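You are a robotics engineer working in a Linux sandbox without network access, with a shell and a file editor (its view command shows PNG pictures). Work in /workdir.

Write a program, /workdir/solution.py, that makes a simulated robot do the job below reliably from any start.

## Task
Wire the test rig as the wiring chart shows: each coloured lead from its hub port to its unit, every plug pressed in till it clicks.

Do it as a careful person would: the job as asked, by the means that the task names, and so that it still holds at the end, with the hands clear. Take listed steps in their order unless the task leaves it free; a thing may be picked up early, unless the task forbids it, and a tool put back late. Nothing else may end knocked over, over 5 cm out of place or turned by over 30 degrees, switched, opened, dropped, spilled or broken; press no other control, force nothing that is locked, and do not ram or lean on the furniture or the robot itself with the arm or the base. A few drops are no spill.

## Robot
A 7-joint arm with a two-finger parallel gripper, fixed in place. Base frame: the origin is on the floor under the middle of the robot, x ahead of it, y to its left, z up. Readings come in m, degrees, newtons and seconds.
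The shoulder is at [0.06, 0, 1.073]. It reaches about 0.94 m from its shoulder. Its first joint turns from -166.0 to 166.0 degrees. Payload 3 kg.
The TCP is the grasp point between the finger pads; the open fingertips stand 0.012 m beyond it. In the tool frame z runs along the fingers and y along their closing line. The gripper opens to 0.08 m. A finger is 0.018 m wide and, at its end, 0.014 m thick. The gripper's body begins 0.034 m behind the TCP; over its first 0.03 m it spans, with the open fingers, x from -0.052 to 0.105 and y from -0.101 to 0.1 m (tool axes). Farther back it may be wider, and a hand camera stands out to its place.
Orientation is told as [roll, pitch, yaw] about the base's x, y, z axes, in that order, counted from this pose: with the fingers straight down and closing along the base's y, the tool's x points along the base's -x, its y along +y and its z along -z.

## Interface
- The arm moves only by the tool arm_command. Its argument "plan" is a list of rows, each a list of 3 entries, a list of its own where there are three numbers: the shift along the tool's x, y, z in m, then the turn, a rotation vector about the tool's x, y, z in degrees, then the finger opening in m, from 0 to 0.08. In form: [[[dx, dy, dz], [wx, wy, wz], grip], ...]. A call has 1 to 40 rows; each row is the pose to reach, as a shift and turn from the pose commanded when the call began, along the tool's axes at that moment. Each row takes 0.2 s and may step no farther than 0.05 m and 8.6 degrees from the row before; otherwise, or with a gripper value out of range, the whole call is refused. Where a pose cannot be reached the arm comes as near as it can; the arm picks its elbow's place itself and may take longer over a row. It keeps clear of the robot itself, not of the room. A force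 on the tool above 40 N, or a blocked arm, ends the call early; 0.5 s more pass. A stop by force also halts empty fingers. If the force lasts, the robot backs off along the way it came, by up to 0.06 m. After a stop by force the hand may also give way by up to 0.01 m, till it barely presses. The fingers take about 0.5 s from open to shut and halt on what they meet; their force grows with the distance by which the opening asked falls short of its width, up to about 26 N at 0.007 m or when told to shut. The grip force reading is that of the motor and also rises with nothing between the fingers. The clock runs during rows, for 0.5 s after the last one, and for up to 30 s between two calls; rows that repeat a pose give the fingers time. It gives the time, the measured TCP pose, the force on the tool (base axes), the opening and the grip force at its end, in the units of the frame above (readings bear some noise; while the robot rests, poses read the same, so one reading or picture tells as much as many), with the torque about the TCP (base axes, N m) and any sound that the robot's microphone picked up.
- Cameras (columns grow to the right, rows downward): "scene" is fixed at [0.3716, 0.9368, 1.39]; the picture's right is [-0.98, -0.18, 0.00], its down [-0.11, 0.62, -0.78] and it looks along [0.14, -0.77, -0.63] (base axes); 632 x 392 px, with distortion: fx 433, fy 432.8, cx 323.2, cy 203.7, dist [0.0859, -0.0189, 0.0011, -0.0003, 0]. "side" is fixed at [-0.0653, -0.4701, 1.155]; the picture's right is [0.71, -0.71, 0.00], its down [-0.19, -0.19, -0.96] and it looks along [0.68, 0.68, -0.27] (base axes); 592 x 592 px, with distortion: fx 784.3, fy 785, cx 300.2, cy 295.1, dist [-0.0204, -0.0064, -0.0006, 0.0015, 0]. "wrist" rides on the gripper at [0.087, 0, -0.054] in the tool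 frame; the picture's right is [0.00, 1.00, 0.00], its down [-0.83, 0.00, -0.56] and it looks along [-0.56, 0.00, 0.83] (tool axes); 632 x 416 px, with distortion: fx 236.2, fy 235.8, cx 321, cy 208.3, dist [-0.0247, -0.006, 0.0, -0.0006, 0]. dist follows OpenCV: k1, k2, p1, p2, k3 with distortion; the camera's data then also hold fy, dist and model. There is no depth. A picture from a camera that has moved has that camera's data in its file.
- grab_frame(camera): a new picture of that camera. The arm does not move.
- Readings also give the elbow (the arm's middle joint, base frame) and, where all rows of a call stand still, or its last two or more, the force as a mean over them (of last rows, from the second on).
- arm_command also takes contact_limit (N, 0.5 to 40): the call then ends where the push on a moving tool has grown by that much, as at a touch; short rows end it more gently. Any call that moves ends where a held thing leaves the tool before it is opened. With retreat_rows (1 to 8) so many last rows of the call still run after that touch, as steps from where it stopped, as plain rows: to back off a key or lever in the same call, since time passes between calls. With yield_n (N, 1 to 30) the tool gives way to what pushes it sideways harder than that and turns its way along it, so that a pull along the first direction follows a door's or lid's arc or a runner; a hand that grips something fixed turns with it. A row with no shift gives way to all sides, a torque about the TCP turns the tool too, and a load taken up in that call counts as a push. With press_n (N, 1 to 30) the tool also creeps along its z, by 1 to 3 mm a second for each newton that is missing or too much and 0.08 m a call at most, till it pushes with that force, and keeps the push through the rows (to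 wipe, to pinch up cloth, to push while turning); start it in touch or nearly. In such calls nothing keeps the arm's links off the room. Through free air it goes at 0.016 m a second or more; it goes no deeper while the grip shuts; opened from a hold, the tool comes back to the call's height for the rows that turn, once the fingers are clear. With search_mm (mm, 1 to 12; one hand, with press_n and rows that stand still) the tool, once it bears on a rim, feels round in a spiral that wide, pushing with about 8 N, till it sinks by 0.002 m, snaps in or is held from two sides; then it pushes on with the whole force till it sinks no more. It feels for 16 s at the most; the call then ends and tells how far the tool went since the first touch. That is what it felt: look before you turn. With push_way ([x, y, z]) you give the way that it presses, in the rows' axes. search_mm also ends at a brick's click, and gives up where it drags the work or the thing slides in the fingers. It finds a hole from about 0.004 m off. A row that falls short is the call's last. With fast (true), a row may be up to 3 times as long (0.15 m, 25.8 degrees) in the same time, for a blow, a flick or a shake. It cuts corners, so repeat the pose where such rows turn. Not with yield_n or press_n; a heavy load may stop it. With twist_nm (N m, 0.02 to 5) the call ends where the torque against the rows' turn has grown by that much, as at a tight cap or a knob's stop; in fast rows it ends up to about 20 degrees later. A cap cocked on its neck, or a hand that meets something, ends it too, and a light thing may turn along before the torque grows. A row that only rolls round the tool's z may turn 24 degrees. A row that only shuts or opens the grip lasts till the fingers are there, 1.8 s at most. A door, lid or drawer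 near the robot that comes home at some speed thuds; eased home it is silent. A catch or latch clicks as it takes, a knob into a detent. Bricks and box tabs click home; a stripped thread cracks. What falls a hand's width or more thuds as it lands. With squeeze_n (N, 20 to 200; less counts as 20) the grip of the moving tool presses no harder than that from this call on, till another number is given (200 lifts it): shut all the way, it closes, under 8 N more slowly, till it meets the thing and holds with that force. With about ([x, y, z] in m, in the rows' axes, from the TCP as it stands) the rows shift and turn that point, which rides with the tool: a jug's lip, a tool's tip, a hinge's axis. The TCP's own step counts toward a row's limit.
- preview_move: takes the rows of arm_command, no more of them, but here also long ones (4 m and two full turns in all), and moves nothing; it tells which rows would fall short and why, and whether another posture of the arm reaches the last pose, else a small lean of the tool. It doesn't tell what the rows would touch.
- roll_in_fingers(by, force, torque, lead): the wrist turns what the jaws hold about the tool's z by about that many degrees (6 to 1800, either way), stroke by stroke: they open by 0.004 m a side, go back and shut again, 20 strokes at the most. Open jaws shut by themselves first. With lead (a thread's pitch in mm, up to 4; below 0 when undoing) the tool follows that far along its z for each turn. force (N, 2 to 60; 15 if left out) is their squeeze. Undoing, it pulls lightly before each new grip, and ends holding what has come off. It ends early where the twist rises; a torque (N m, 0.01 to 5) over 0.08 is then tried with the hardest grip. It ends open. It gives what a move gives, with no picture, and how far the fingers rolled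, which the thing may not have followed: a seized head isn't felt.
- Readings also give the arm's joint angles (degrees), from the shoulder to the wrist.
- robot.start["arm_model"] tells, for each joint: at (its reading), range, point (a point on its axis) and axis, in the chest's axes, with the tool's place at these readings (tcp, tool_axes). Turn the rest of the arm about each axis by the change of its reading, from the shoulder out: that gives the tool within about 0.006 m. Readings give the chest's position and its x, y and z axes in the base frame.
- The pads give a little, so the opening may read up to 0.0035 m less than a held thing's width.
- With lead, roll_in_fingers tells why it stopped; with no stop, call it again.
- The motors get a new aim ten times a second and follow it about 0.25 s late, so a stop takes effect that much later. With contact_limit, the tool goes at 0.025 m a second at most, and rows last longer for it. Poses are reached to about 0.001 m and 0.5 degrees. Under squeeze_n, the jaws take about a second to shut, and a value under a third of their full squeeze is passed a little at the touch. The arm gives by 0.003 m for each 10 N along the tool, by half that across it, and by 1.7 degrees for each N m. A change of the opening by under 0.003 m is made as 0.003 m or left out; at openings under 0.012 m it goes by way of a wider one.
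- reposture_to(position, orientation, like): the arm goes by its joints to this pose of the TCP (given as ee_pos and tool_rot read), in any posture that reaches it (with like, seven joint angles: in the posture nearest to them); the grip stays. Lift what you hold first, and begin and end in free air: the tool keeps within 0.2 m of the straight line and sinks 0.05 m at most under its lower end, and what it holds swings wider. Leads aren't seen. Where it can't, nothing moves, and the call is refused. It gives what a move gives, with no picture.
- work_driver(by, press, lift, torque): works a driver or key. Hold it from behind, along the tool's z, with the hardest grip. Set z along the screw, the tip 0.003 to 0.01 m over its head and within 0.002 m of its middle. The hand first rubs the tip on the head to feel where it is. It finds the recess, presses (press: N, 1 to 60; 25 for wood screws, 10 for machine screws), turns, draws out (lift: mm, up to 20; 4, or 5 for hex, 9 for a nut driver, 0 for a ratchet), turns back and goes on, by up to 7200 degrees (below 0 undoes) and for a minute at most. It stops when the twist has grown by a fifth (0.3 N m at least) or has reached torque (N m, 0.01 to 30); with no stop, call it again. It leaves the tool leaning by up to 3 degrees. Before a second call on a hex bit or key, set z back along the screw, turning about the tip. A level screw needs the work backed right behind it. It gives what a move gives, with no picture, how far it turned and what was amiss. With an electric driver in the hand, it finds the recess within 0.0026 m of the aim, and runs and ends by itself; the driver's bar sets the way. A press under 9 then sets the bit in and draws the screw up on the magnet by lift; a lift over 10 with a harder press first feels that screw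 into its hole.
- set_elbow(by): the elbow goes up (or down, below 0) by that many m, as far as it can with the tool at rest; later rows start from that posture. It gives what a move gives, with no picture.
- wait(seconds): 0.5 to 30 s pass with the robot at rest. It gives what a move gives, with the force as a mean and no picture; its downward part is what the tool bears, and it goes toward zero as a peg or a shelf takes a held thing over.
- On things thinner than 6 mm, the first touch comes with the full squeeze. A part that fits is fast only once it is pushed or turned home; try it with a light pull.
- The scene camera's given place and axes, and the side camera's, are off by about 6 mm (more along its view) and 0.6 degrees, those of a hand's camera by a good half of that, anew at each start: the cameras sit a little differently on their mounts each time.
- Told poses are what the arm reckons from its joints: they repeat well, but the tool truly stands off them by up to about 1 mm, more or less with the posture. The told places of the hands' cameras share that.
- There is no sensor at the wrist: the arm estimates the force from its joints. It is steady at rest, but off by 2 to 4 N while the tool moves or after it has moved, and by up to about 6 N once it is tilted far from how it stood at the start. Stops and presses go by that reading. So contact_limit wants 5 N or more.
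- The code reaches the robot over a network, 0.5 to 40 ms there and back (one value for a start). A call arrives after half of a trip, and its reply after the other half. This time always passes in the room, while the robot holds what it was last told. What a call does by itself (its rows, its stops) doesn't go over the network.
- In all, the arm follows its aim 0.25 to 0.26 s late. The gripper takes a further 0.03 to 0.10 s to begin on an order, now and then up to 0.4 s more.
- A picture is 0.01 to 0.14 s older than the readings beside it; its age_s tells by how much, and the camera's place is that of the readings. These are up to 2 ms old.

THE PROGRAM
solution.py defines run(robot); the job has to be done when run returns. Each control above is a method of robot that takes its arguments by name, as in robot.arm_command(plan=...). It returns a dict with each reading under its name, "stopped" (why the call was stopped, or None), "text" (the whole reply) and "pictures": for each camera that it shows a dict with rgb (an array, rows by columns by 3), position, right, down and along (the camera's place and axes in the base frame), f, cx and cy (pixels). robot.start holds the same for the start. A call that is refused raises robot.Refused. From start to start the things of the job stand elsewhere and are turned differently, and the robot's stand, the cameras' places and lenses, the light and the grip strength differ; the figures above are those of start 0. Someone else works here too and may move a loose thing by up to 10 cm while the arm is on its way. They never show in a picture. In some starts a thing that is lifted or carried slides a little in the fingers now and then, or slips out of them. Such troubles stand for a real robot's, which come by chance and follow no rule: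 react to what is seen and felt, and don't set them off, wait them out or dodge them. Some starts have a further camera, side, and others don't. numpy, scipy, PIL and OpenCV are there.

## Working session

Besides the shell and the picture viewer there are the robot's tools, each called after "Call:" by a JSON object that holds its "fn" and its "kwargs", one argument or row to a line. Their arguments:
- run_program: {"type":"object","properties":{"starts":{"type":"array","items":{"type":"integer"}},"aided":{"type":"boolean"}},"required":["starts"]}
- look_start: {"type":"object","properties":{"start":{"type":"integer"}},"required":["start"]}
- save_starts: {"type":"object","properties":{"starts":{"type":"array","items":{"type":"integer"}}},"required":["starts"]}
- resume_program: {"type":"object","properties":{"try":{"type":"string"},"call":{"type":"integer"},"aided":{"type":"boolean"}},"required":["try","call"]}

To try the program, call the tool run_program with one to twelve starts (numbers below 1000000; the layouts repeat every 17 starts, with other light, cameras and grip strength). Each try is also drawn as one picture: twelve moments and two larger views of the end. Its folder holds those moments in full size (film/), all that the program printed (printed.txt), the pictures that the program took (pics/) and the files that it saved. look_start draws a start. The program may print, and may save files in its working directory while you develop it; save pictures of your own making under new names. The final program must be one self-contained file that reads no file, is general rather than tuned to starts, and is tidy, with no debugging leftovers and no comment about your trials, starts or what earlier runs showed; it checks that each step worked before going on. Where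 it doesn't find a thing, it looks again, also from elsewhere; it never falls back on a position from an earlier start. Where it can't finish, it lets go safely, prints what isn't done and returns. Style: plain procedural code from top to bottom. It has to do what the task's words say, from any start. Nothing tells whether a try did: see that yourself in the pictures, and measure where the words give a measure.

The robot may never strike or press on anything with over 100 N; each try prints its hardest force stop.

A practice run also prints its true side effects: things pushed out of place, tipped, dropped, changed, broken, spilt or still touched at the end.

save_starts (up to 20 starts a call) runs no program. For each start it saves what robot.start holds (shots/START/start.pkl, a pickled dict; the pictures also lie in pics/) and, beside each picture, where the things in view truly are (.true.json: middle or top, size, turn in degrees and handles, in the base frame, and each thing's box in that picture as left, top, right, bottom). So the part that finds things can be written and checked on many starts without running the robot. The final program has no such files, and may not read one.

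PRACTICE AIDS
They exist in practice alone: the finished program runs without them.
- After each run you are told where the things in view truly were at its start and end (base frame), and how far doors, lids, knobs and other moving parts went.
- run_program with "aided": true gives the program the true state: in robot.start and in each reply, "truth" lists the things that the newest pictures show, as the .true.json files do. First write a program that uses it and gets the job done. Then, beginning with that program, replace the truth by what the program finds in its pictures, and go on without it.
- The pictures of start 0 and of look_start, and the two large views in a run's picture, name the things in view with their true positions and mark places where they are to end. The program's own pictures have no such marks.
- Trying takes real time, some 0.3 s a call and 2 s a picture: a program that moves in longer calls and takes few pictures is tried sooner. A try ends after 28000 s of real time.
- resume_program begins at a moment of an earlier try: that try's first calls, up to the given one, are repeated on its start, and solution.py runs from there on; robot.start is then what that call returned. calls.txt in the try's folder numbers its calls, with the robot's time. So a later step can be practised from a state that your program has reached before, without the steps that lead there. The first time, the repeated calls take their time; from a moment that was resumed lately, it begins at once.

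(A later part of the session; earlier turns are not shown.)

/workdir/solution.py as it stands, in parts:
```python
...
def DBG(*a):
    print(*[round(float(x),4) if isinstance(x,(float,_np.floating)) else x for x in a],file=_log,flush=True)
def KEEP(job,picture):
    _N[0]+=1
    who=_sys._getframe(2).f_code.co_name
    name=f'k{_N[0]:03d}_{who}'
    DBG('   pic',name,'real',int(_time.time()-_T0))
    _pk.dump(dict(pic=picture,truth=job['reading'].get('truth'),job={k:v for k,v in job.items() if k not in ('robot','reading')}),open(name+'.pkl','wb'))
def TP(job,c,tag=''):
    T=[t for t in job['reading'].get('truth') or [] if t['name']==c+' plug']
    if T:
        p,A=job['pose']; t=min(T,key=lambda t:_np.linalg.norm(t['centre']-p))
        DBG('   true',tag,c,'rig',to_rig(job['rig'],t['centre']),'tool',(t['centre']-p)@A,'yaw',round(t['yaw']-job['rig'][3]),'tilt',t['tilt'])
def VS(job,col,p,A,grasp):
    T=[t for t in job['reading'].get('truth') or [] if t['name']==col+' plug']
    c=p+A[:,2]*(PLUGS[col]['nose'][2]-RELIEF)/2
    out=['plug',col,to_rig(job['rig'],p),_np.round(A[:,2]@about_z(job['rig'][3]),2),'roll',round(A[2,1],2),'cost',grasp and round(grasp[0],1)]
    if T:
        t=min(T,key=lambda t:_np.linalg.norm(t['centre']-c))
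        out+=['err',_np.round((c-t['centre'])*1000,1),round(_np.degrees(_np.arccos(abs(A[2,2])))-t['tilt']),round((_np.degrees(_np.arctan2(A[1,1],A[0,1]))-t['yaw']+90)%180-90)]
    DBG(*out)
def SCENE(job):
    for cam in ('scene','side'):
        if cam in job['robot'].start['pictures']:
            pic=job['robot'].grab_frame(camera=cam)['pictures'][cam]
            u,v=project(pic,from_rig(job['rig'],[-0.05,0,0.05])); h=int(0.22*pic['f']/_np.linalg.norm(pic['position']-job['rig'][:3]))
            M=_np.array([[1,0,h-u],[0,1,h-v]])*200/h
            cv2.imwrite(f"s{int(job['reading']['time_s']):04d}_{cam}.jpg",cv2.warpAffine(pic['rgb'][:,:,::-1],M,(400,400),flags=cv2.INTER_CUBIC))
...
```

```bash
cd /workdir && cat src/40_plugs.py src/50_chart.py src/60_grasp.py
```

```text
# ---------------------------------------------------------------- finding plugs

def likeness(picture, colour):
    """An image in which a lead of that colour stands about 1 above its surroundings, and one of small gaps in it, as in print."""
    colours = log_colours(picture, 22)
    hue = np.float32(PLUGS[colour]["hue"])
    seen = colours[..., :2] - colours[..., 1:]
    if colour == "white":
        image = 1.5 * colours.mean(2) - np.minimum(2.5 * np.linalg.norm(seen - hue, axis=2), 1.2)
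    else:
        image = np.clip((seen @ hue - np.abs(seen @ (hue[::-1] * np.float32([1, -1])))) / (hue @ hue), 0, 1)
    return image, cv2.morphologyEx(image, cv2.MORPH_BLACKHAT, np.ones((5, 5)))


def plug_guesses(picture, colour, height, step=0.0015):
    """Rough poses of plugs that lie near that height, best first: a short bar with a cable at one end only."""
    eye = camera_pose(picture)[0]
    middle = on_level(picture, [[picture["cx"], picture["cy"] - 40]], height)[0]
    ticks = np.arange(-1.15, 1.15, step / (eye[2] - height)) * (eye[2] - height)
    points = level_grid(np.r_[middle, 0], ticks, ticks)
    pixels = project(picture, points)
    flat, mottle = (sample(image, pixels) for image in likeness(picture, colour))
    seen = cv2.erode(sample(clear_of_hand(picture, 3), pixels), np.ones((15, 15))) > 0.99
    around = level_grid(np.zeros(4), *[np.arange(-22, 23) * step] * 2)
    side = PLUGS[colour]["size"][1] / 2
    headings = np.arange(0, 360, 12)
    scores = []
    for heading in headings:
        u, v, _ = np.moveaxis(around @ about_z(heading), -1, 0)

        def mean_over(along, across, length, width, image=flat):
            region = np.clip((length - np.abs(u - along)) / step + 0.5, 0, 1) * np.clip((width - np.abs(v - across)) / step + 0.5, 0, 1)
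            return cv2.filter2D(image, -1, (region / region.sum()).astype(np.float32))

        cable, front = mean_over(-0.023, 0, 0.007, 0.0015), mean_over(0.02, 0, 0.003, 0.007)
        cues = []
        for sign in (1, -1):
            body = mean_over(0, sign * side * 0.5, 0.009, 0.0018)
            cues += [body - mean_over(0, sign * (side + 0.0055), 0.011, 0.002), body - front,
                     1.3 * (cable - mean_over(-0.023, sign * 0.007, 0.007, 0.002))]
        cues = np.tanh(1.5 * np.array(cues))
        scores.append(0.6 * cues.min(0) + 0.4 * cues.mean(0) - 3 * mean_over(0, 0, 0.009, 0.002, mottle))
    best = np.max(scores, 0) * seen
    peaks = np.argwhere((best == cv2.dilate(best, np.ones((15, 15)))) & (best > 0.25))
    peaks = sorted(map(tuple, peaks), key=lambda peak: -best[peak])[:8]
    return [(points[peak], headings[np.argmax([score[peak] for score in scores])], best[peak]) for peak in peaks]


def outline(colour, eyes):
    """Points on a plug's outline, their outward ways and their weights, as seen from eyes given in the plug's frame."""
    half = np.array(PLUGS[colour]["size"]) / 2
    bend = half[0] if PLUGS[colour]["round"] else 0.0012

    def rim(ways):
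        return np.sign(ways) * np.r_[half - bend, 0] + bend * ways

    facing = unit(eyes * [1, 1, 0])[:, None]
    sideways = np.cross(UP, facing) * np.array([1, -1])[:, None]
    points = [rim(sideways) + UP * z for z in np.linspace(-0.0105, 0.0105, 6)]
    points += [sideways * radius + UP * z for z, radius in ((-0.0165, 0.0033), (-0.019, 0.003), (-0.022, 0.0026), (-0.026, 0.002))]
    ways = [sideways] * len(points)
    weights = [1.0] * 2 * len(points)
    for end, shares in ((1, (-0.7, -0.45, -0.15, 0.15, 0.45, 0.7)), (-1, (-0.8, -0.7, 0.7, 0.8))):
        depth = facing * np.where(eyes[:, 2] * end > HALF_BODY, -1, 1)[:, None, None]
        start = rim(sideways[:, :1]) * np.array(shares)[:, None]
        if PLUGS[colour]["round"]:
            reach = bend * np.sqrt(1 - np.array(shares)[:, None] ** 2)
        else:
            reach = ((half - start[..., :2] * np.sign(depth[..., :2])) / (np.abs(depth[..., :2]) + 1e-6)).min(-1, keepdims=True)
        points.append(start + depth * reach + UP * end * HALF_BODY)
        ways.append(np.broadcast_to(UP * end, start.shape))
        weights += [1.0 if end > 0 else 0.5] * len(shares)
    return np.concatenate(points, 1), np.concatenate(ways, 1), np.array(weights) / np.sum(weights)


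def outline_contrast(layer, colour, places, axes, margin):
    """For many poses at once: how well a picture shows the plug's colour just inside the outline and not just outside."""
    picture, image, mottle, clear = layer
    eye, lens = camera_pose(picture)
    points, ways, weights = outline(colour, np.einsum("ni,nij->nj", eye - places, axes))
    to_camera = np.swapaxes(axes, 1, 2) @ lens
    inner, outer = (to_pixels(picture, ((points + sign * margin * ways) @ to_camera + ((places - eye) @ lens)[:, None]).astype(np.float32))
                    for sign in (-1, 1))
    within = np.concatenate([inner[:, 0:12:2] * share + inner[:, 1:12:2] * (1 - share) for share in (0.2, 0.5, 0.8)], 1)
    contrast = np.tanh(2 * (sample(image, inner) - sample(image, outer))) * sample(clear, inner) * sample(clear, outer)
    return contrast @ weights - 2 * (sample(mottle, within) * sample(clear, within)).mean(1)


def fit_plug(pictures, colour, place, axes, spread, rolls=()):
    """Fits a plug's outline to pictures by a narrowing random search. Gives its place, its axes and each picture's score.

    The rows of spread are the ways in which the pose is uncertain: a shift, then turns about the plug's own axes.
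    """
    layers = [(picture, *likeness(picture, colour), clear_of_hand(picture, 2)) for picture in pictures]
    chance = np.random.default_rng(0)

    def poses(changes):
        tips, rolls = (Rotation.from_rotvec(changes[:, 3:] * part).as_matrix() for part in ([1, 1, 0], UP))
        return place + changes[:, :3], axes @ tips @ rolls

    def narrow(changes, margins):
        for margin in margins:
            scores = sum(outline_contrast(layer, colour, *poses(changes), margin) for layer in layers)
            best = changes[np.argsort(-scores)[:30]]
            changes = np.r_[best[:10], best[chance.integers(15, size=300)]
                            + 0.16 * chance.normal(size=(300, 30)) @ (best - best.mean(0))]
        return scores.max(), changes

    finest = max(1.5 * np.linalg.norm(camera_pose(pictures[-1])[0] - place) / pictures[-1]["f"], 0.0007)
    changes = narrow(chance.normal(size=(2000, len(spread))) @ spread, np.linspace(0.003, 0.0018, 6))[1]
    wobble = chance.normal(size=changes.shape) * [0.0004, 0.0004, 0.0004, 0.03, 0.03, 0.25]
    starts = [changes + wobble + np.eye(6)[5] * np.radians(roll) for roll in rolls] or [changes]
    fits = [narrow(start, np.linspace(0.0015, finest, 7)) for start in starts]
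    places, turned = poses(max(fits, key=lambda fit: fit[0])[1][:10].mean(0, keepdims=True))
    return places[0], turned[0], np.array([outline_contrast(layer, colour, places, turned, 1.2 * finest)[0] for layer in layers])


def outline_edges(picture, image, clear, colour, place, axes):
    """Outline points in the plug's frame, the pixels of the edges found near them, the ways across those and their weights."""
    points, ways, weights = (part[0] if part.ndim > 1 else part for part in outline(colour, ((camera_pose(picture)[0] - place) @ axes)[None]))
    pixels = project(picture, points @ axes.T + place)
    across = unit(project(picture, (points + 0.001 * ways) @ axes.T + place) - pixels)
    steps = np.arange(-5, 5.1, 0.25)
    line = pixels[:, None] + across[:, None] * steps[:, None]
    rgb, like = sample(picture["rgb"].astype(np.float32), line), sample(image, line)
    drop = np.clip(like[:, :-12] - like[:, 12:], 0, 0.6) * sample(clear, line).min(1, keepdims=True)
    strength = (drop * np.linalg.norm(rgb[:, 4:-8] - rgb[:, 8:-4], axis=2)) ** 2 + 1e-9
    found = pixels + across * (strength @ steps[6:-6] / strength.sum(1))[:, None]
    return points, found, across, np.sqrt(weights / weights.max()) * drop.max(1) / 0.6


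def sharpen(pictures, colour, place, axes, flat=False):
    """Refines a plug's pose till its outline lies on the edges in the pictures. A flat one may only turn about the vertical."""
    if flat:
        axes = about_z(np.degrees(np.arctan2(axes[1, 2], axes[0, 2]))) @ about_y(90)
    freedom = np.array([0.3, 0.002, 0.002]) if flat else 0.3
    layers = [(picture, likeness(picture, colour)[0], clear_of_hand(picture, 2)) for picture in pictures]
    for _ in range(5):
        edges = [outline_edges(*layer, colour, place, axes) for layer in layers]

        def errors(x):
            turned = axes @ turn(x[3:6])
            return np.concatenate([x[:3] / 0.005, x[3:6] / freedom, x[6:] / 0.3] + [
                (((project(picture, points @ turned.T + place + x[:3]) - found) * across).sum(1) + x[6]) * weights / 0.4
                for picture, (points, found, across, weights) in zip(pictures, edges)])

        change = least_squares(errors, np.zeros(7), loss="soft_l1", x_scale="jac", max_nfev=8).x
        place, axes = place + change[:3], axes @ turn(change[3:6])
    return place, axes


def lying_plug(pictures, colour, guess):
    """Fits a plug to pictures, from a guess made in the first of them."""
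    place, heading = guess[:2]
    sight = unit(place - camera_pose(pictures[0])[0])
    spread = np.r_[np.diag([0.002, 0.002, 0.002, 0.2, 0.4, 0]), [np.r_[sight * 0.014 / abs(sight[2]), 0, 0, 0]]]
    return fit_plug(pictures, colour, place, about_z(heading) @ about_y(110), spread,
                    [0] if PLUGS[colour]["round"] else [0, 45, 90, 135])


# ---------------------------------------------------------------- reading the chart

def read_chart(picture, top, step=0.004):
    """Finds the chart's two rows of coloured pads. Gives its frame and each colour's (unit, hub) sockets, or None."""
    pads = []
    for colour in PLUGS:
        image = likeness(picture, colour)[0]
        blobs, ground = (cv2.morphologyEx(image, cv2.MORPH_OPEN, np.ones((size, size))) for size in (5, 17))
        pads.append(cv2.GaussianBlur(np.minimum((blobs - ground) * clear_of_hand(picture, 6), 0.7), (0, 0), 1.5))
    any_pad = np.max([pad * (0.3 if colour == "white" else 1) for colour, pad in zip(PLUGS, pads)], 0)
    eye, lens = camera_pose(picture)
    ahead = np.r_[eye[:2], top, np.degrees(np.arctan2(lens[1, 2], lens[0, 2]))]
    places = level_grid(ahead, np.arange(0.25, 0.85, step), np.arange(-0.45, 0.45, step))
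    levels = {z: sample(any_pad, project(picture, places + UP * z)) for z in set(CHART_PADS[:, 2])}
    best = (-1.0, None)
    for swing in range(-60, 61, 2):
        shifts = np.round(CHART_PADS @ about_z(swing).T / step).astype(int)
        total = sum(np.roll(levels[pad[2]], -shift[:2], (0, 1)) for pad, shift in zip(CHART_PADS, shifts))
        if total.max() > best[0]:
            best = (total.max(), np.r_[places.reshape(-1, 3)[total.argmax()], ahead[3] + swing])
    pixels = project(picture, from_rig(best[1], CHART_PADS)).reshape(2, 5, 2)
    shown = np.array([sample(cv2.dilate(pad, np.ones((3, 3))), pixels) for pad in pads])
    white = list(PLUGS).index("white")
    shown[white] = np.maximum(shown[white] - 2 * np.delete(shown, white, 0).max(0), 0)
    columns = shown.argmax(2)
    ranked = np.sort(shown, 2)
    DBG('chart', best, ranked[..., -1].min(), (ranked[..., -2] / (ranked[..., -1] + 1e-6)).max())
    if (ranked[..., -1] < 0.08 + 1.5 * ranked[..., -2]).any() or any(len(set(row)) < 5 for row in columns.T):
        return None
    return best[1], {colour: (5 + int(at_unit), int(at_hub)) for colour, (at_hub, at_unit) in zip(PLUGS, columns)}


def find_chart(job):
    """Looks about from over the rig until the chart is read."""
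    for swing, back in ((-35, 0.15), (-45, 0.05), (-15, 0.1), (15, 0.15), (-70, 0.15), (50, 0.15)):
        rig = job["rig"]
        found = read_chart(view(job, rig[:3], bearing(rig) + swing, 28, 0.27, back), rig[2])
        if found:
            job["chart"], job["wiring"] = found
            return True
    return False


# ---------------------------------------------------------------- picking a plug up

def box_points(low, high, step):
    return np.stack(np.meshgrid(*[np.linspace(a, b, int(np.ceil((b - a) / step)) + 1) for a, b in zip(low, high)]), -1).reshape(-1, 3)


def hand_points(opening):
    """Points on the fingertips, and on the rest of the hand with some room to spare, in the tool frame."""
    inner = opening / 2
    finger = np.r_[box_points((-0.009, inner - 0.005, -0.006), (0.009, inner + 0.0145, 0.012), 0.01),
                   box_points((-0.01, inner + 0.008, -0.011), (0.01, inner + 0.021, -0.011), 0.012),
                   box_points((-0.011, inner + 0.01, -0.016), (0.011, inner + 0.025, -0.016), 0.012),
                   box_points((-0.012, inner + 0.012, -0.022), (0.012, inner + 0.03, -0.022), 0.012)]
    return np.r_[finger, finger * [1, -1, 1],
                 box_points((-0.021, -0.104, -0.031), (0.021, 0.104, -0.031), 0.016),
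                 box_points((-0.033, -0.104, -0.045), (0.033, 0.104, -0.045), 0.022),
                 box_points((-0.044, -0.021, -0.045), (-0.044, 0.021, -0.045), 0.015),
                 box_points((-0.056, -0.021, -0.09), (-0.056, 0.021, -0.047), 0.015),
                 box_points((0.072, -0.017, -0.085), (0.12, 0.017, -0.04), 0.016),
                 box_points((-0.05, -0.05, -0.25), (0.05, 0.05, -0.1), 0.1)]


def skyline(job, points, headroom):
    """The height of the known things under each point: bench, rig, chart, and seated plugs with headroom for their cables."""
    x, y, _ = np.moveaxis(to_rig(job["rig"], points), -1, 0)
    height = np.full(x.shape, BENCH_Z + 0.001)
    for front, back, top in ((-BOARD_X, BOARD_X, BOARD_Z), (HUB_FRONT, HUB_BACK, 0), (UNIT_FRONT, UNIT_BACK, 0), (0.052, BOARD_X, 0.029)):
        height[(x > front - 0.002) & (x < back + 0.002) & (np.abs(y) < BOARD_Y + 0.002)] = top
    for socket in job["seated"]:
        height[np.hypot(x - SOCKETS[socket, 0], y - SOCKETS[socket, 1]) < 0.012] = 2 * HALF_BODY + RELIEF + headroom
    x, y, _ = np.moveaxis(to_rig(job["chart"], points), -1, 0)
    chart = np.minimum(BENCH_Z + CHART_SLOPE * (x - CHART_FOOT), CHART_TOP + 0.02)
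    return job["rig"][2] + np.maximum(height, np.where(np.abs(y) < CHART_HALF + 0.01, chart, -1))


def room_for(job, places, axes, opening, floor=0.0, headroom=0.0):
    """The index of the first of many tool poses that the arm reaches with the hand clear of the known things, or None."""
    for first in range(0, len(places), 100):
        points = hand_points(opening) @ np.swapaxes(axes[first:first + 100], 1, 2) + places[first:first + 100, None]
        for k in first + np.flatnonzero((points[..., 2] > np.maximum(skyline(job, points, headroom), floor)).all(1)):
            last_joint, from_flip = wrist_state(places[k], axes[k])
            if stretch(places[k], axes[k]) < 0.712 and -200 < last_joint < 138 and from_flip > 0.05:
                return k
    return None


def plan_grasp(job, colour, place, axes):
    """The best grip on the rear of a plug's body: (cost, tool place, tool axes, opening), or None."""
    plug = PLUGS[colour]
    opening = np.hypot(*plug["size"]) + 0.004 if not plug["round"] else plug["size"][1] + 0.011
    floor = min(place[2] - plug["size"][0] / 2 - 0.0005, job["rig"][2] + BENCH_Z + 0.005)
    diagonal = np.degrees(np.arctan2(*plug["size"]))
    narrow_side = 2 if job["wiring"][colour][0] in job["seated"] else 6
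    options = []
    for roll in range(0, 360, 6):
        frame = axes @ about_z(roll)
        askew = 0 if plug["round"] else abs((roll + 90) % 180 - 90)
        if abs(frame[2, 1]) > 0.65:
            continue
        for angle in range(35, 111, 5):
            tool = frame @ about_y(-angle)
            for shallow in (0.0, 0.003, 0.005, 0.0065, 0.0075, 0.0085):
                cost = (abs(angle - 43) / 20 + 2 * (angle > WIPE_RANGE) + 80 * shallow + 3 * abs(frame[2, 1])
                        + min((3 * askew / diagonal) ** 2, narrow_side + (3 * (90 - askew) / (90 - diagonal)) ** 2)
                        + 2 * (1 + tool[2, 2]) - 0.2 * tool[:, 1] @ about_z(job["rig"][3])[:, 1])
                if tool[2, 2] < -0.66:
                    options.append((cost, place + frame @ [shallow, 0, -0.006] - tool @ PAD_MIDDLE, tool))
    if not options:
        return None
    costs, places, tools = map(np.array, zip(*sorted(options, key=lambda option: option[0])))
    grasps = []
    for headroom, penalty in ((0.01, 0), (0, 1.5)):
        free = room_for(job, places, tools, opening, floor, headroom)
        if free is not None:
            grasps.append((costs[free] + penalty, places[free], tools[free], opening))
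    return min(grasps, key=lambda grasp: grasp[0], default=None)


def over_board(job, point):
    return (np.abs(to_rig(job["rig"], point)[:2]) < [BOARD_X + 0.01, BOARD_Y + 0.01]).all()


def loose_guesses(job, picture, colour):
    """Plug guesses but for those on the chart or in a socket; those beside the rig come first."""
    eye, rig = camera_pose(picture)[0], job["rig"]
    seated = from_rig(rig, SOCKETS[sorted(job["seated"])] + UP * HALF_BODY)
    kept = []
    for place, heading, score in plug_guesses(picture, colour, rig[2] + BOARD_Z):
        sight = unit(place - eye)
        behind, along, _ = to_rig(job["chart"], place)
        in_socket = (np.linalg.norm(np.cross(seated - eye, sight), axis=1) < 0.01).any()
        if not in_socket and not (behind > CHART_FOOT and abs(along) < CHART_HALF + 0.1):
            on_rig = over_board(job, place) or over_board(job, place + sight * 0.055 / sight[2])
            kept.append((0.4 * on_rig - score, place, heading, score))
    return [guess[1:] for guess in sorted(kept, key=lambda guess: guess[0])]


def inspect(job, colour, spot, way, again=True):
    """Looks at a spot from both sides of the way that a plug lies there. Gives the loose plugs of that colour."""
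    targets, viewpoint = [spot + about_z(way)[:, 1] * side for side in (0.07, -0.07)], (job["rig"][3], -10, 0.22, 0.08)
    poses = [viewing_pose(target, *viewpoint) for target in targets]
    nearer = max((within_reach(*pose)[0] - pose[0] for pose in poses), key=np.linalg.norm)
    pictures = [view(job, target + nearer, *viewpoint) for target in targets]
    raise_elbow(job)
    track_rig(job, pictures[0])
    plugs = []
    for order in (1, -1):
        for guess in loose_guesses(job, pictures[::order][0], colour)[:4]:
            if plugs and guess[2] < 0.5 or len(plugs) == 2:
                continue
            place, axes, scores = lying_plug(pictures[::order], colour, guess)
            DBG('fit', colour, to_rig(job['rig'], place), axes[:, 2] @ about_z(job['rig'][3]), axes[2, 1], guess[2], scores)
            least = 0.7 if colour != "white" else 0.9 if over_board(job, place) else 0.86
            if scores.mean() < least or scores.min() < 0.55:
                continue
            if again and not plugs and abs(axes[:, 2] @ about_z(way)[:, 1]) > 0.75:
                DBG('! again')
                plugs = inspect(job, colour, place, np.degrees(np.arctan2(axes[1, 2], axes[0, 2])), False)
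                if plugs:
                    return plugs
            flat = -0.17 < axes[2, 2] < 0.3 and place[2] < job["rig"][2] + BENCH_Z + 0.015
            place, axes = sharpen(pictures, colour, place, axes, flat)
            plugs.append(dict(place=place, axes=axes, flat=flat, pictures=pictures, grasp=plan_grasp(job, colour, place, axes)))
            VS(job, colour, place, axes, plugs[-1]['grasp'])
        if plugs:
            break
    return plugs


def find_loose_plugs(job, colour):
    """Looks where a plug was last left, if anywhere, and then over the rig and the bench all round it."""
    rig, heading = job["rig"], job["chart"][3]
    stations = [(0, -0.22), (-0.1, -0.03), (0.03, 0.03), (0, 0.22), (0.05, -0.42)]
    plugs = []
    if colour in job["left_at"]:
        plugs = inspect(job, colour, from_rig(rig, [-0.14, job["left_at"][colour], BOARD_Z]), rig[3])
        stations.insert(2, stations.pop(0))
    for ahead, aside in stations:
        if plugs:
            break
        picture = view(job, rig[:3] + about_z(heading) @ [ahead, aside, 0], heading, -18, 0.33, 0.08)
        track_rig(job, picture)
        for guess in loose_guesses(job, picture, colour)[:2]:
            if not plugs and guess[2] > 0.4:
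                plugs = inspect(job, colour, *guess[:2])
    return plugs


def holding(job, colour):
    size = PLUGS[colour]["size"]
    return job["grip"] == 0 and size[0] - 0.0021 < job["reading"]["gripper_width"] < np.hypot(*size) + 0.003


def grip_side(job, colour, slack=0.0013):
    """Across which of its axes (0 or 1) the fingers hold the plug's body, or None if they don't."""
    misfit = np.abs(job["reading"]["gripper_width"] + 0.0008 - np.array(PLUGS[colour]["size"]))
    return None if misfit.min() > slack + 0.0005 * PLUGS[colour]["round"] else int(misfit[1] <= misfit[0])


def failures_at(job, place):
    return sum(np.linalg.norm(place - other) < 0.015 for other in job["failed_at"])


def pick(job, colour, plug):
    """Takes a last look and grips the plug. Gives how it sits in the hand, or None.

    The hand's shadow or a glare may spoil that look, so it counts for less where the plug has been found a second time.
    """
    _, spot, tool, opening = plug["grasp"]
    near = spot - 0.035 * tool[:, 2] + 0.008 * UP
    if not (travel(job, near + 0.025 * UP, tool, opening) and move(job, near, tool, contact_limit=10)):
        return None
    settle(job)
    picture = look(job)
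    across = np.linalg.svd([plug["place"] - camera_pose(picture)[0]])[2][1:]
    place, axes, score = fit_plug([picture], colour, plug["place"], plug["axes"], np.c_[0.002 * across, np.zeros((2, 3))])
    DBG('last look', score, 1000 * (place - plug['place']), 'tool z', tool[:, 2] @ about_z(job['rig'][3]), 'y', tool[:, 1] @ about_z(job['rig'][3]))
    least = (0.6 if colour == "white" else 0.3) / (1 + failures_at(job, place))
    if score[0] < least or np.linalg.norm(place - plug["place"]) > 0.004:
        return None
    place, axes = sharpen(plug["pictures"] + [picture], colour, place, axes, plug["flat"])
    grasp = plan_grasp(job, colour, place, axes)
    VS(job, colour, place, axes, grasp)
    spot, tool = grasp[1:3] if grasp and angle_between(tool, grasp[2]) < 25 else (spot + place - plug["place"], tool)
    move(job, spot + 0.006 * UP, tool, speed=0.04, contact_limit=10)
    settle(job)
    move(job, spot, tool, speed=0.01, contact_limit=6)
    if job["pose"][0][2] > spot[2] + 0.001:
        move(job, spot, speed=0.01, contact_limit=8)
    if job["pose"][0][2] > spot[2] + (0.005 if plug["flat"] else 0.003):
        DBG('! blocked')
        back_off(job)
        return None
    spot, tool = job["pose"]
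    set_grip(job, 0)
    if not holding(job, colour):
        let_go(job)
        return None
    middle, nose = (place - spot) @ tool * [1, 0, 1], unit(axes[:, 2] @ tool * [1, 0, 1])
    pivot = middle + nose * ((PAD_MIDDLE - middle) @ nose)
    held = dict(colour=colour, side=grip_side(job, colour), pivot=pivot, angle=np.degrees(np.arctan2(nose[0], nose[2])),
                length=(middle - pivot) @ nose + HALF_BODY + PLUGS[colour]["nose"][2])
    DBG('held', held)
    TP(job, colour, 'picked')
    return held


def back_off(job):
    place, axes = job["aim"]
    move(job, place + 0.012 * UP - 0.07 * axes[:, 2], speed=0.08)


def open_fingers(job):
    set_grip(job, max(job["reading"]["gripper_width"], 0.012) + 0.012)


def let_go(job):
    open_fingers(job)
    back_off(job)
```

```bash
cd /workdir && cat src/70_insert.py src/90_run.py
```

```text
# ---------------------------------------------------------------- plugging in

def held_tip(held):
    return held["pivot"] + about_y(held["angle"])[:, 2] * held["length"]


def upright_at(job, held, point, swing=0.0):
    """The tool pose that holds the plug upright with its tip at a point of the rig."""
    axes = tool_axes(job["rig"][3] + swing, held["angle"])
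    return from_rig(job["rig"], point) - axes @ held_tip(held), axes


def over_rig(job, x, y, z, lean):
    return from_rig(job["rig"], [x, y, z]), tool_axes(job["rig"][3], lean)


def hop(job, place, axes):
    """Carries the plug across the rig: low along a column, higher for a turn, and over the cables to a far column."""
    across = abs((place - job["aim"][0]) @ about_z(job["rig"][3])[:, 1])
    height = 0.17 if across > 0.065 else 0.075 if job["aim"][1][:, 1] @ axes[:, 1] < 0.94 else 0.046
    return move_through(job, route(job, place, axes, job["rig"][2] + height), speed=0.07)


def free_column(job, socket):
    """The place along the hub, nearest to a socket, where no plug stands."""
    return COLUMNS[min(set(range(5)) - job["seated"], key=lambda port: abs(COLUMNS[port] - SOCKETS[socket, 1]))]


def lift_lead(job, landing, **caution):
    """Lifts a whole lead clear, and sets its free end down before the hub."""
    place, axes = job["aim"]
    high = within_reach(np.r_[place[:2], job["rig"][2] + 0.41] - 0.04 * axes[:, 2] * [1, 1, 0], axes)
    return (move_through(job, [(place + 0.03 * UP, axes), high], speed=0.12, **caution)
            and move_through(job, route(job, *over_rig(job, -0.22, landing, 0.4, 15), 0))
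            and move(job, *over_rig(job, -0.225, landing, 0.215, 15), speed=0.1))


def bring_lead(job, column, landing, **caution):
    """Takes one end of a whole lead to a column, with the other left lying before the hub."""
    return lift_lead(job, landing, **caution) and move_through(
        job, [over_rig(job, -0.15, (landing + column) / 2, 0.15, 12), over_rig(job, -0.08, column, 0.14, 5)], speed=0.1)


def bring_end(job, column):
    """Raises the free end of a lead before the hub and takes it to a column, so high that its slack clears the seated plugs."""
    x, y, z = to_rig(job["rig"], job["aim"][0])
    height = 0.06 if x < HUB_FRONT - 0.02 else 0.09
    return move_through(job, [(from_rig(job["rig"], [x, y, max(z + 0.02, height - 0.03)]), None),
                              over_rig(job, -0.14, (y + column) / 2, height, 10), over_rig(job, -0.09, column, 0.15, 10)], speed=0.08)


def move_in_light_grip(job, place, axes):
    """Moves with the grip so light that the plug can turn between the pads, then grips hard. Tells whether it did."""
    width, hard = job["reading"]["gripper_width"], job["reading"]["grasp_force"]

    def light():
        return 0.03 * hard < job["reading"]["grasp_force"] < 0.4 * hard

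    for bite in (0.001, 0.0013):
        set_grip(job, width - bite)
        if not light():
            send(job, [job["aim"]] * 3)
        moved = light() and move(job, place, axes, speed=0.013, spin=8)
        DBG('! heavy', job['reading']['grasp_force'], hard) if not light() else 0
        set_grip(job, 0)
        if moved:
            return True
    return False


def tip_on_edge(job, held, column):
    """Turns a plug that lies across the fingers nose down, by lowering its tail on the hub's front edge in a light grip."""
    def beside_edge(z):
        place, axes = over_rig(job, HUB_FRONT - 0.0125, column, z, 0)
        return place - axes @ held["pivot"], axes

    move_through(job, [beside_edge(0.05), beside_edge(0.012)], speed=0.08)
    done = move_in_light_grip(job, *beside_edge(-0.015))
    TP(job, held['colour'], 'tipped')
    held["angle"] = 48.0
    return move(job, *beside_edge(0.08), speed=0.08) and done


def square_up(job, held, column, lean):
    """Draws the nose against the back of the hub in a light grip, till the plug is upright with its tip at a known place.

    A cable that trails over the hub is dodged by a step to the side.
    """
    colour = held["colour"]
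    nose = PLUGS[colour]["nose"]
    face, overlap = HUB_BACK + nose[1 - held["side"]] / 2, max(0.006, 0.6 * nose[2])
    askew = np.radians(max(held["angle"] - FULL_LEAN, 0))
    behind, deep = face + 0.013 + held["length"] * np.sin(askew), -0.009 - held["length"] * (1 - np.cos(askew))
    aside = column if job["wiring"][colour][0] in job["seated"] else column - np.copysign(0.008, job["left_at"][colour] - column)
    leaning = dict(held, angle=FULL_LEAN)
    held["angle"] = lean
    for _ in range(3):
        before = job["rig"]
        if not (holding(job, colour) and hop(job, *upright_at(job, leaning, [behind, column, 0.02]))):
            break
        settle(job)
        track_rig(job, look(job))
        if np.linalg.norm(job["rig"][:2] - before[:2]) > 0.005:
            break
        TP(job, held['colour'], 'carried')
        move_through(job, [upright_at(job, leaning, [behind, aside, z]) for z in (0.016, deep)], speed=0.03)
        wiped = move_in_light_grip(job, *upright_at(job, held, [face, aside, -overlap]))
        TP(job, held['colour'], 'wiped')
        move_through(job, [upright_at(job, held, [face + 0.002 if wiped else behind, aside, z]) for z in (0.001 - overlap, 0.012)], speed=0.03)
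        if wiped and job["followed"] and grip_side(job, colour, 0.0007) == held["side"]:
            settle(job)
            return True
    return False


def lean_on(job, place, axes, lead):
    """Aims the tool that far below where it is, over a place. The arm is a spring: about 2 N for each mm that it lags."""
    send(job, [(np.r_[place[:2], job["pose"][0][2] - lead], axes)] * 2)
    DBG('lean', lead, 'depth', 1000 * (place[2] - job['pose'][0][2]), np.round(np.array(job['reading']['contact_force']) @ about_z(job['rig'][3]), 1), np.round(np.array(job['reading']['wrist_torque']) @ about_z(job['rig'][3]), 2), job['sounds'])
    return place[2] - job["pose"][0][2]


def touch(job, place, axes):
    """Lowers the tip at a pose until it meets something, and lifts it a little. Gives how far under that pose it got."""
    hop(job, place + 0.001 * UP, axes)
    depth = place[2] - job["pose"][0][2]
    for _ in range(5):
        if not job["followed"]:
            return np.inf
        before, depth = depth, lean_on(job, place, axes, 0.003)
        if depth - before < 0.0009 or depth > 0.006:
            break
    DBG('felt', 1000 * depth)
    move(job, place + (HOVER - depth) * UP, axes, speed=0.04)
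    return depth


def feel_length(job, held, socket, swing):
    """Touches the flat beside a socket. Gives by how much the plug sticks out less than was thought.

    At a unit the plug's own cable trails under it, so an early touch there is tried again on the other side.
    """
    at_unit, at_hub = job["wiring"][held["colour"]]
    away = 0.011 * np.sign(SOCKETS[at_unit, 1] - SOCKETS[at_hub, 1])
    for beside in ([-0.013, away, 0], [-0.013, -away, 0]) if socket == at_unit else ([-0.015, 0, 0],):
        short = touch(job, *upright_at(job, held, SOCKETS[socket] + beside, swing))
        if short > -0.0018:
            break
    return short


def force_on_tool(job):
    return np.array(job["reading"].get("mean force", job["reading"]["contact_force"]))


def rock(job, held, degrees):
    """Rocks the plug to and fro about its nose under the present push, which frees it where it binds."""
    place, axes = job["aim"]
    nose = place + axes @ held_tip(held) + 0.003 * UP
    turns = [turn(axes[:, 1] * np.radians(degrees * share)) for share in (0.7, 1, 1, 0, -0.7, -1, -1, 0, 0)]
    send(job, [(nose + tilt @ (place - nose), tilt @ axes) for tilt in turns])
    TP(job, held['colour'], 'rocked')


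def press_home(job, held, place, axes, rest):
    """Presses an entered plug down, giving way sideways, until it has clicked and is fully in. Tells whether it clicked.

    Where it binds before the click, it is pressed harder and rocked.
    """
    bottom = place[2] - PLUGS[held["colour"]]["nose"][2] + 0.001
    lead, after_click = 0.008, 0
    for stroke in range(11):
        force, height = force_on_tool(job) - rest, job["pose"][0][2]
        after_click += "snap" in job["sounds"]
        if after_click and height < bottom or after_click > 2 or force[2] > 30 or lead > 0.0165 or not job["followed"]:
            break
        place = place + np.clip(0.00012 * force, -0.0005, 0.0005) * [1, 1, 0]
        lean_on(job, place, axes, lead)
        if stroke > 1 and job["followed"] and "snap" not in job["sounds"]:
            rock(job, held, min(1 + stroke, 7))
        lead += 0.0012 * (height - job["pose"][0][2] < 0.0015)
    lean_on(job, place, axes, 0)
    return "snap" in job["sounds"]


def draw_out(job, held, pull):
    """Raises the plug from a socket with no more than that pull, rocking it where it binds. Tells whether it came free."""
    start, rest = job["aim"][0], force_on_tool(job)
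    for _ in range(4):
        if move(job, start + 0.025 * UP, speed=0.015, contact_limit=pull) and rest[2] - force_on_tool(job)[2] < 8:
            return True
        move(job, start, speed=0.015)
        rock(job, held, 6)
    return False


def push_in(job, held, socket, swing):
    """Feels for the socket round its expected place, and presses the plug home. Tells whether it clicked.

    A round plug comes to its unit from above, so that its thin nose drags no cable under its shoulder.
    """
    job["sounds"].discard("snap")
    if PLUGS[held["colour"]]["round"] and SOCKETS[socket, 0] == UNIT_X:
        over_socket = upright_at(job, held, SOCKETS[socket] + HOVER * UP, swing)
        move_through(job, route(job, *over_socket, over_socket[0][2] + 0.025), speed=0.04)
    for dx, dy in ((0, 0), (0, 1), (0, -1), (-1, 0), (1, 0), (-1, 1), (-1, -1), (1, 1), (1, -1)):
        place, axes = upright_at(job, held, SOCKETS[socket] + 0.0016 * np.array([dx, dy, 0]), swing)
        send(job, [(place + HOVER * UP, axes)] * 2)
        if not (job["followed"] and holding(job, held["colour"])):
            break
        rest = force_on_tool(job)
        if any(lean_on(job, place, axes, lead) > 0.0024 for lead in (HOVER + 0.003, 0.005, 0.006)):
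            DBG('ENTERED', dx, dy)
            return press_home(job, held, place, axes, rest)
        TP(job, held['colour'], 'missed')
        send(job, [(place + HOVER * UP, axes)])
    return False


def choose_stance(job, held, socket):
    """The turn about the plug and the lean with which the hand has room at a socket, or None."""
    swings = (0, 70, -45, 90, 30, -25) if PLUGS[held["colour"]]["round"] else (0,) if held["side"] else (90, -90)
    seat = SOCKETS[socket] - UP * (PLUGS[held["colour"]]["nose"][2] - 0.004)
    for lean in (FULL_LEAN, 20, 12, 5):
        for swing in swings:
            place, axes = upright_at(job, dict(held, angle=lean), seat, swing)
            if room_for(job, place[None], axes[None], 0.025) is not None:
                return swing, lean
    return None


def insert(job, held, socket):
    """From over the hub: sets the held plug upright and presses it into its socket. Tells whether it clicked."""
    column = free_column(job, socket)
    held["side"] = grip_side(job, held["colour"])
    if held["side"] is None or not track_rig(job, look(job)):
        return False
    stance = choose_stance(job, held, socket)
    DBG('stance', *(stance or (None, None)))
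    if stance is None or held["angle"] > WIPE_RANGE and not tip_on_edge(job, held, column):
        return False
    for slack in (0.002, 0.004):
        if not square_up(job, held, column, stance[1]):
            break
        short = feel_length(job, held, socket, stance[0])
        if abs(short) > 0.0058:
            break
        held["length"] -= short
        if abs(short) < slack:
            if push_in(job, held, socket, stance[0]):
                TP(job, held['colour'], 'pressed')
                return True
            if not draw_out(job, held, 9):
                let_go(job)
    hop(job, *over_rig(job, -0.1, column, 0.1, 10))
    track_rig(job, look(job))
    return False


def leave_plug(job, held, socket):
    """Lets a seated plug go. A hand that has turned aside for it first turns back over it, to unwind the cable."""
    open_fingers(job)
    if held["side"] == 0:
        hop(job, *upright_at(job, held, SOCKETS[socket] + 0.035 * UP))
    back_off(job)


def put_down(job, colour, y):
    """Lays whatever part of a lead the fingers hold on the bench before the hub, and lets go. Tells whether they held any."""
    pinched = job["grip"] == 0 and job["reading"]["gripper_width"] > 0.0015
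    if pinched:
        move_through(job, route(job, *over_rig(job, -0.15, y, 0.02, 0), job["rig"][2] + 0.07), speed=0.08)
        move(job, *over_rig(job, -0.15, y, BENCH_Z + 0.025, 0), contact_limit=6)
        job["left_at"][colour] = y
    let_go(job)
    return pinched


def drag_clear(job, colour, plug, y):
    """Pinches an awkward plug or its cable, from the sides or else from its ends, and lays it clear. Tells whether it did."""
    heading, nose = job["rig"][3], plug["axes"][:, 2]
    tools = [tool_axes(heading + swing, lean) for swing in range(-90, 91, 15) for lean in (0, 15, -15, 30)]
    for opening, askew, shifts in ((0.03, 0.55, (0, 0.008, -0.008, -0.02, -0.03)), (0.07, 1, (0, -0.008))):
        options = [(abs(tool[:, 1] @ nose) + 40 * abs(along) + 80 * rise + 4 * tool[2, 2], plug["place"] + along * nose + rise * UP, tool)
                   for tool in tools if abs(tool[:, 1] @ nose) <= askew for along in shifts for rise in (-0.002, 0.003, 0.007, 0.01)]
        _, places, axes = map(np.array, zip(*sorted(options, key=lambda option: option[0])))
        free = room_for(job, places, axes, opening)
        DBG('! drag', opening, free)
        if free is not None and travel(job, places[free] + 0.05 * UP, axes[free], opening):
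            if not move(job, places[free], speed=0.02, contact_limit=7):
                move(job, job["pose"][0] + 0.002 * UP)
            if set_grip(job, 0) > 0.0015 and job["seated"].isdisjoint(job["wiring"][colour]):
                lift_lead(job, y - np.copysign(0.14, y), contact_limit=8)
            return put_down(job, colour, y)
    return False


# ---------------------------------------------------------------- the job

def lead_order(wiring):
    """An order that keeps the hub port before each unit empty till that unit is plugged, at least for the flat plugs."""
    left, order = list(wiring), []
    while left:
        order.append(min(left, key=lambda colour: sum(2 - PLUGS[other]["round"] for other in left
                                                      if other != colour and wiring[other][0] == 5 + wiring[colour][1])))
        left.remove(order[-1])
    return order


def seat_doubts(job):
    """For each plug that has clicked: by how much its place looks more like the bare socket than like the plug."""
    pictures = [view(job, from_rig(job["rig"], [0, side, 0]), job["rig"][3], 0, 0.22, 0.13) for side in (0.07, -0.07)]
    raise_elbow(job)
    track_rig(job, pictures[1])
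    details = [plan_view(picture, job["rig"])[0] for picture in pictures]
    doubts = {}
    for colour, sockets in job["wiring"].items():
        for socket in job["seated"].intersection(sockets):
            seat = from_rig(job["rig"], SOCKETS[socket] + UP * HALF_BODY)
            plug = fit_plug(pictures, colour, seat, tool_axes(job["rig"][3]), np.diag([0.001, 0.001, 0.001, 0.04, 0.04, 0]))[2]
            bare = [cv2.matchTemplate(detail[plan_window(centre, half + 0.002)], patch, cv2.TM_CCOEFF_NORMED).max()
                    for centre, half, patch in job["marks"] if (centre == SOCKETS[socket]).all() for detail in details]
            doubts[colour, socket] = max(bare, default=0.5) - plug.max()
            DBG('seat', colour, socket, plug, np.array(bare))
    DBG('! doubts', {k[1]: round(float(v), 2) for k, v in doubts.items() if v > -0.1})
    return doubts


def grip_seated(job, colour, socket):
    """Grips the plug that should stand in a socket. Gives how it sits in the hand, or None."""
    nose = PLUGS[colour]["nose"][2]
    held = dict(colour=colour, side=1, pivot=PAD_MIDDLE, length=HALF_BODY + 0.006 + nose)
    stance = choose_stance(dict(job, seated=job["seated"] - {socket}), held, socket)
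    DBG('! grip_seated', socket, stance)
    if stance is None:
        return None
    held["angle"] = stance[1]
    place, axes = upright_at(job, held, SOCKETS[socket] - UP * (nose - 0.001), stance[0])
    if travel(job, place - 0.03 * axes[:, 2] + 0.006 * UP, axes, PLUGS[colour]["size"][1] + 0.013):
        move(job, place, axes, speed=0.02, contact_limit=8)
        if np.linalg.norm(job["pose"][0] - place) < 0.004:
            set_grip(job, 0)
            TP(job, colour, 'picked')
            if holding(job, colour):
                return held
    let_go(job)
    return None


def check_seats(job):
    """Looks at the plugs that have clicked, feels for the doubtful ones and presses them again. Strikes off those that are gone."""
    doubts = seat_doubts(job)
    unexplained = "pop" in job["sounds"]
    job["sounds"].clear()
    for rank, (colour, socket) in enumerate(sorted(doubts, key=doubts.get, reverse=True)):
        if doubts[colour, socket] > 0.3 or unexplained and rank < 3:
            if grip_seated(job, colour, socket):
                for lead in (0.006, 0.009, 0.009, 0):
                    lean_on(job, *job["aim"], lead)
                let_go(job)
            else:
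                job["seated"].remove(socket)
            unexplained = unexplained and socket in job["seated"] and "snap" not in job["sounds"]


def choose_loose_plug(job, colour):
    """The loose plug that is best to grip: away from the tray's rim, and not where the fingers have failed."""
    inward = np.mean(job["taken_from"] or [SHOULDER], 0)

    def cost(plug):
        place, grasp = plug["place"], plug["grasp"]
        return (grasp[0] if grasp else 20) + 50 * np.linalg.norm(place - inward) + 2 * failures_at(job, place)

    return min(find_loose_plugs(job, colour), key=cost, default=None)


def take_loose_plug(job, colour, y):
    """Finds and grips a loose plug; one that lies badly is first dragged to y before the hub. Gives how it is held, or None."""
    unseen = failures = 0
    for _ in range(6):
        plug = choose_loose_plug(job, colour)
        unseen += plug is None
        if unseen == 2:
            break
        if plug is None:
            continue
        held = pick(job, colour, plug) if plug["grasp"] and failures < 3 else None
        if held:
            job["taken_from"] += [] if colour in job["left_at"] else [plug["place"]]
            return held
        job["failed_at"].append(plug["place"])
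        failures += 1 if plug["grasp"] else 2
        if failures > 3 and drag_clear(job, colour, plug, y):
            failures = 0
    return None


def unplug(job, colour, socket):
    """Draws a plug out of its socket. Gives how it is held, or None."""
    held = grip_seated(job, colour, socket)
    if held and not draw_out(job, held, 15):
        let_go(job)
        return None
    if held:
        job["seated"].remove(socket)
        job["sounds"].discard("pop")
        move_through(job, [(job["aim"][0] + 0.03 * UP, None), (job["aim"][0] + 0.08 * UP, tool_axes(job["rig"][3]))], contact_limit=8)
        raise_elbow(job)
    return held


def wire(job, colour):
    """Plugs a lead into its unit and then into the hub.

    If a loose end can't be had, the other is drawn out to begin anew. The hand has no room at a unit with a plug that it
    holds by the narrow side, so such a plug goes into its hub port first and is drawn out again by the wide side.
    """
    at_unit, at_hub = job["wiring"][colour]
    landing = SOCKETS[at_unit, 1] + 0.04 * np.sign(SOCKETS[at_hub, 1] - SOCKETS[at_unit, 1])
    for attempt in range(8):
        if "pop" in job["sounds"]:
            check_seats(job)
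        home = [socket for socket in (at_unit, at_hub) if socket in job["seated"]]
        if len(home) == 2:
            return
        DBG('=====', f'{colour}{at_hub if home else at_unit}_{int(job["reading"]["time_s"])}')
        near_unit = SOCKETS[at_unit, 1] * 0.7 + 0.04 * (-1) ** attempt
        held = None if home == [at_hub] else take_loose_plug(job, colour, near_unit)
        if held is None and home:
            held = unplug(job, colour, home[0])
        if held is None:
            return
        if at_unit in job["seated"]:
            brought = bring_end(job, free_column(job, at_hub))
            socket, spare_place = at_hub, near_unit
        else:
            caution = dict(contact_limit=8) if colour in job["left_at"] and job["seated"] else {}
            job["left_at"][colour] = landing
            brought = bring_lead(job, free_column(job, at_unit), landing, **caution)
            socket, spare_place = at_hub if grip_side(job, colour) == 0 else at_unit, landing - np.copysign(0.16, landing)
        if brought and insert(job, held, socket):
            job["seated"].add(socket)
            leave_plug(job, held, socket)
        else:
            put_down(job, colour, spare_place)


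def run(robot):
    job = dict(robot=robot, grip=0.08, sounds=set(), mount=np.zeros(6), rig=np.array([0, 0, USUAL_BENCH - BENCH_Z, 0]),
               seated=set(), taken_from=[], failed_at=[], left_at={})
    note_reading(job, robot.start)
    if not (find_rig(job) and find_chart(job)):
        print("Nothing is wired: the rig or its chart was not found.")
        return
    DBG(job['wiring'], job['rig'], job['chart'])
    for _ in range(3):
        if len(job["seated"]) < len(SOCKETS) or "pop" in job["sounds"]:
            for colour in lead_order(job["wiring"]):
                wire(job, colour)
            check_seats(job)
    DBG([len(view(job, from_rig(job["rig"], [0, side, 0]), job["rig"][3], 25, 0.13, 0.22)) for side in (-0.04, 0.04)])
    travel(job, *within_reach(*over_rig(job, -0.16, 0, 0.3, 0)), 0.08)
    for colour, sockets in job["wiring"].items():
        if not job["seated"].issuperset(sockets):
            print(f"The {colour} lead is not wired.")
    KEEP(job, look(job))
```

```bash
cd /workdir && cp -r src v/src_039 && sed -i 's/A cable that trails over the hub is dodged by a step to the side\./A step to the side keeps the nose off the cable that trails over the hub./' src/70_insert.py && cat > dev/final.py <<'EOF'
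import glob, re, ast
text = ''.join(open(f).read() for f in sorted(glob.glob('/workdir/src/*.py')))
lines = [l for l in text.split('\n') if not re.match(r'\s*(DBG|KEEP|TP|VS|SCENE)\(', l)]
out = '\n'.join(lines)
ast.parse(out)
assert not re.search(r'\b(DBG|KEEP|TP|VS|SCENE|truth|_sys)\b', out)
open('/workdir/solution.py', 'w').write(out)
print(len(lines), 'lines; longest', max(map(len, lines)))
EOF
python3 dev/final.py; cat dev/flakes.py; python3 dev/flakes.py | grep -v "undefined set() unused set()"; cat dev/zs.py; ls; ls tries 2>/dev/null | tail -3; df -h . | tail -1
```

```text
1460 lines; longest 143
import ast,builtins,sys
t=ast.parse(open('/workdir/solution.py').read())
top={n.name for n in t.body if isinstance(n,ast.FunctionDef)}
for n in t.body:
    if not isinstance(n,ast.FunctionDef):
        for m in ast.walk(n):
            if isinstance(m,ast.Name) and isinstance(m.ctx,ast.Store): top.add(m.id)
            if isinstance(m,ast.alias): top.add(m.asname or m.name)
used={m.id for m in ast.walk(t) if isinstance(m,ast.Name) and isinstance(m.ctx,ast.Load)}
print('unused',top-used-{'run'})
for f in t.body:
    if isinstance(f,ast.FunctionDef):
        loc={m.id for m in ast.walk(f) if isinstance(m,ast.Name) and isinstance(m.ctx,ast.Store)}|{m.arg for m in ast.walk(f) if isinstance(m,ast.arg)}|{m.name for m in ast.walk(f) if isinstance(m,ast.FunctionDef)}
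        ld={m.id for m in ast.walk(f) if isinstance(m,ast.Name) and isinstance(m.ctx,ast.Load)}
        bad=ld-loc-top-set(dir(builtins)); un=loc-ld-{f.name,'_'}; sh=(loc-{f.name})&top
        if bad or un or sh: print(f.name,'undefined',bad,'unused',un,'shadows',sh)
unused set()
exec(open('/workdir/dev/env.py').read())
# heights of seated plugs at the end: deviation from the usual
rows=[];names=[]
for r in sorted(sum([glob.glob(f'/workdir/runs/{a}*') for a in sys.argv[1:]],[])):
    fs=sorted(glob.glob(r+'/k*_run.pkl'))
    if not fs: continue
    d=load(fs[-1]); rig=d['job']['rig']; z=np.full(10,np.nan)
    for t in d['truth'] or []:
        if t['name'].endswith('plug'):
            p=to_rig(rig,t['centre']); z[np.linalg.norm(SOCKETS[:,:2]-p[:2],axis=1).argmin()]=t['centre'][2]*1000-800
    rows.append(z);names.append(os.path.basename(r))
rows=np.array(rows); med=np.nanmedian(rows,0); print('usual',med)
for n,z in zip(names,rows):
    if np.nanmax(np.abs(z-med))>0.8: print(n,np.round(z-med,1))
dev
pics
runs
shots
solution.py
src
start0
v
/dev/vda        252G   14G   68G  17% /
```

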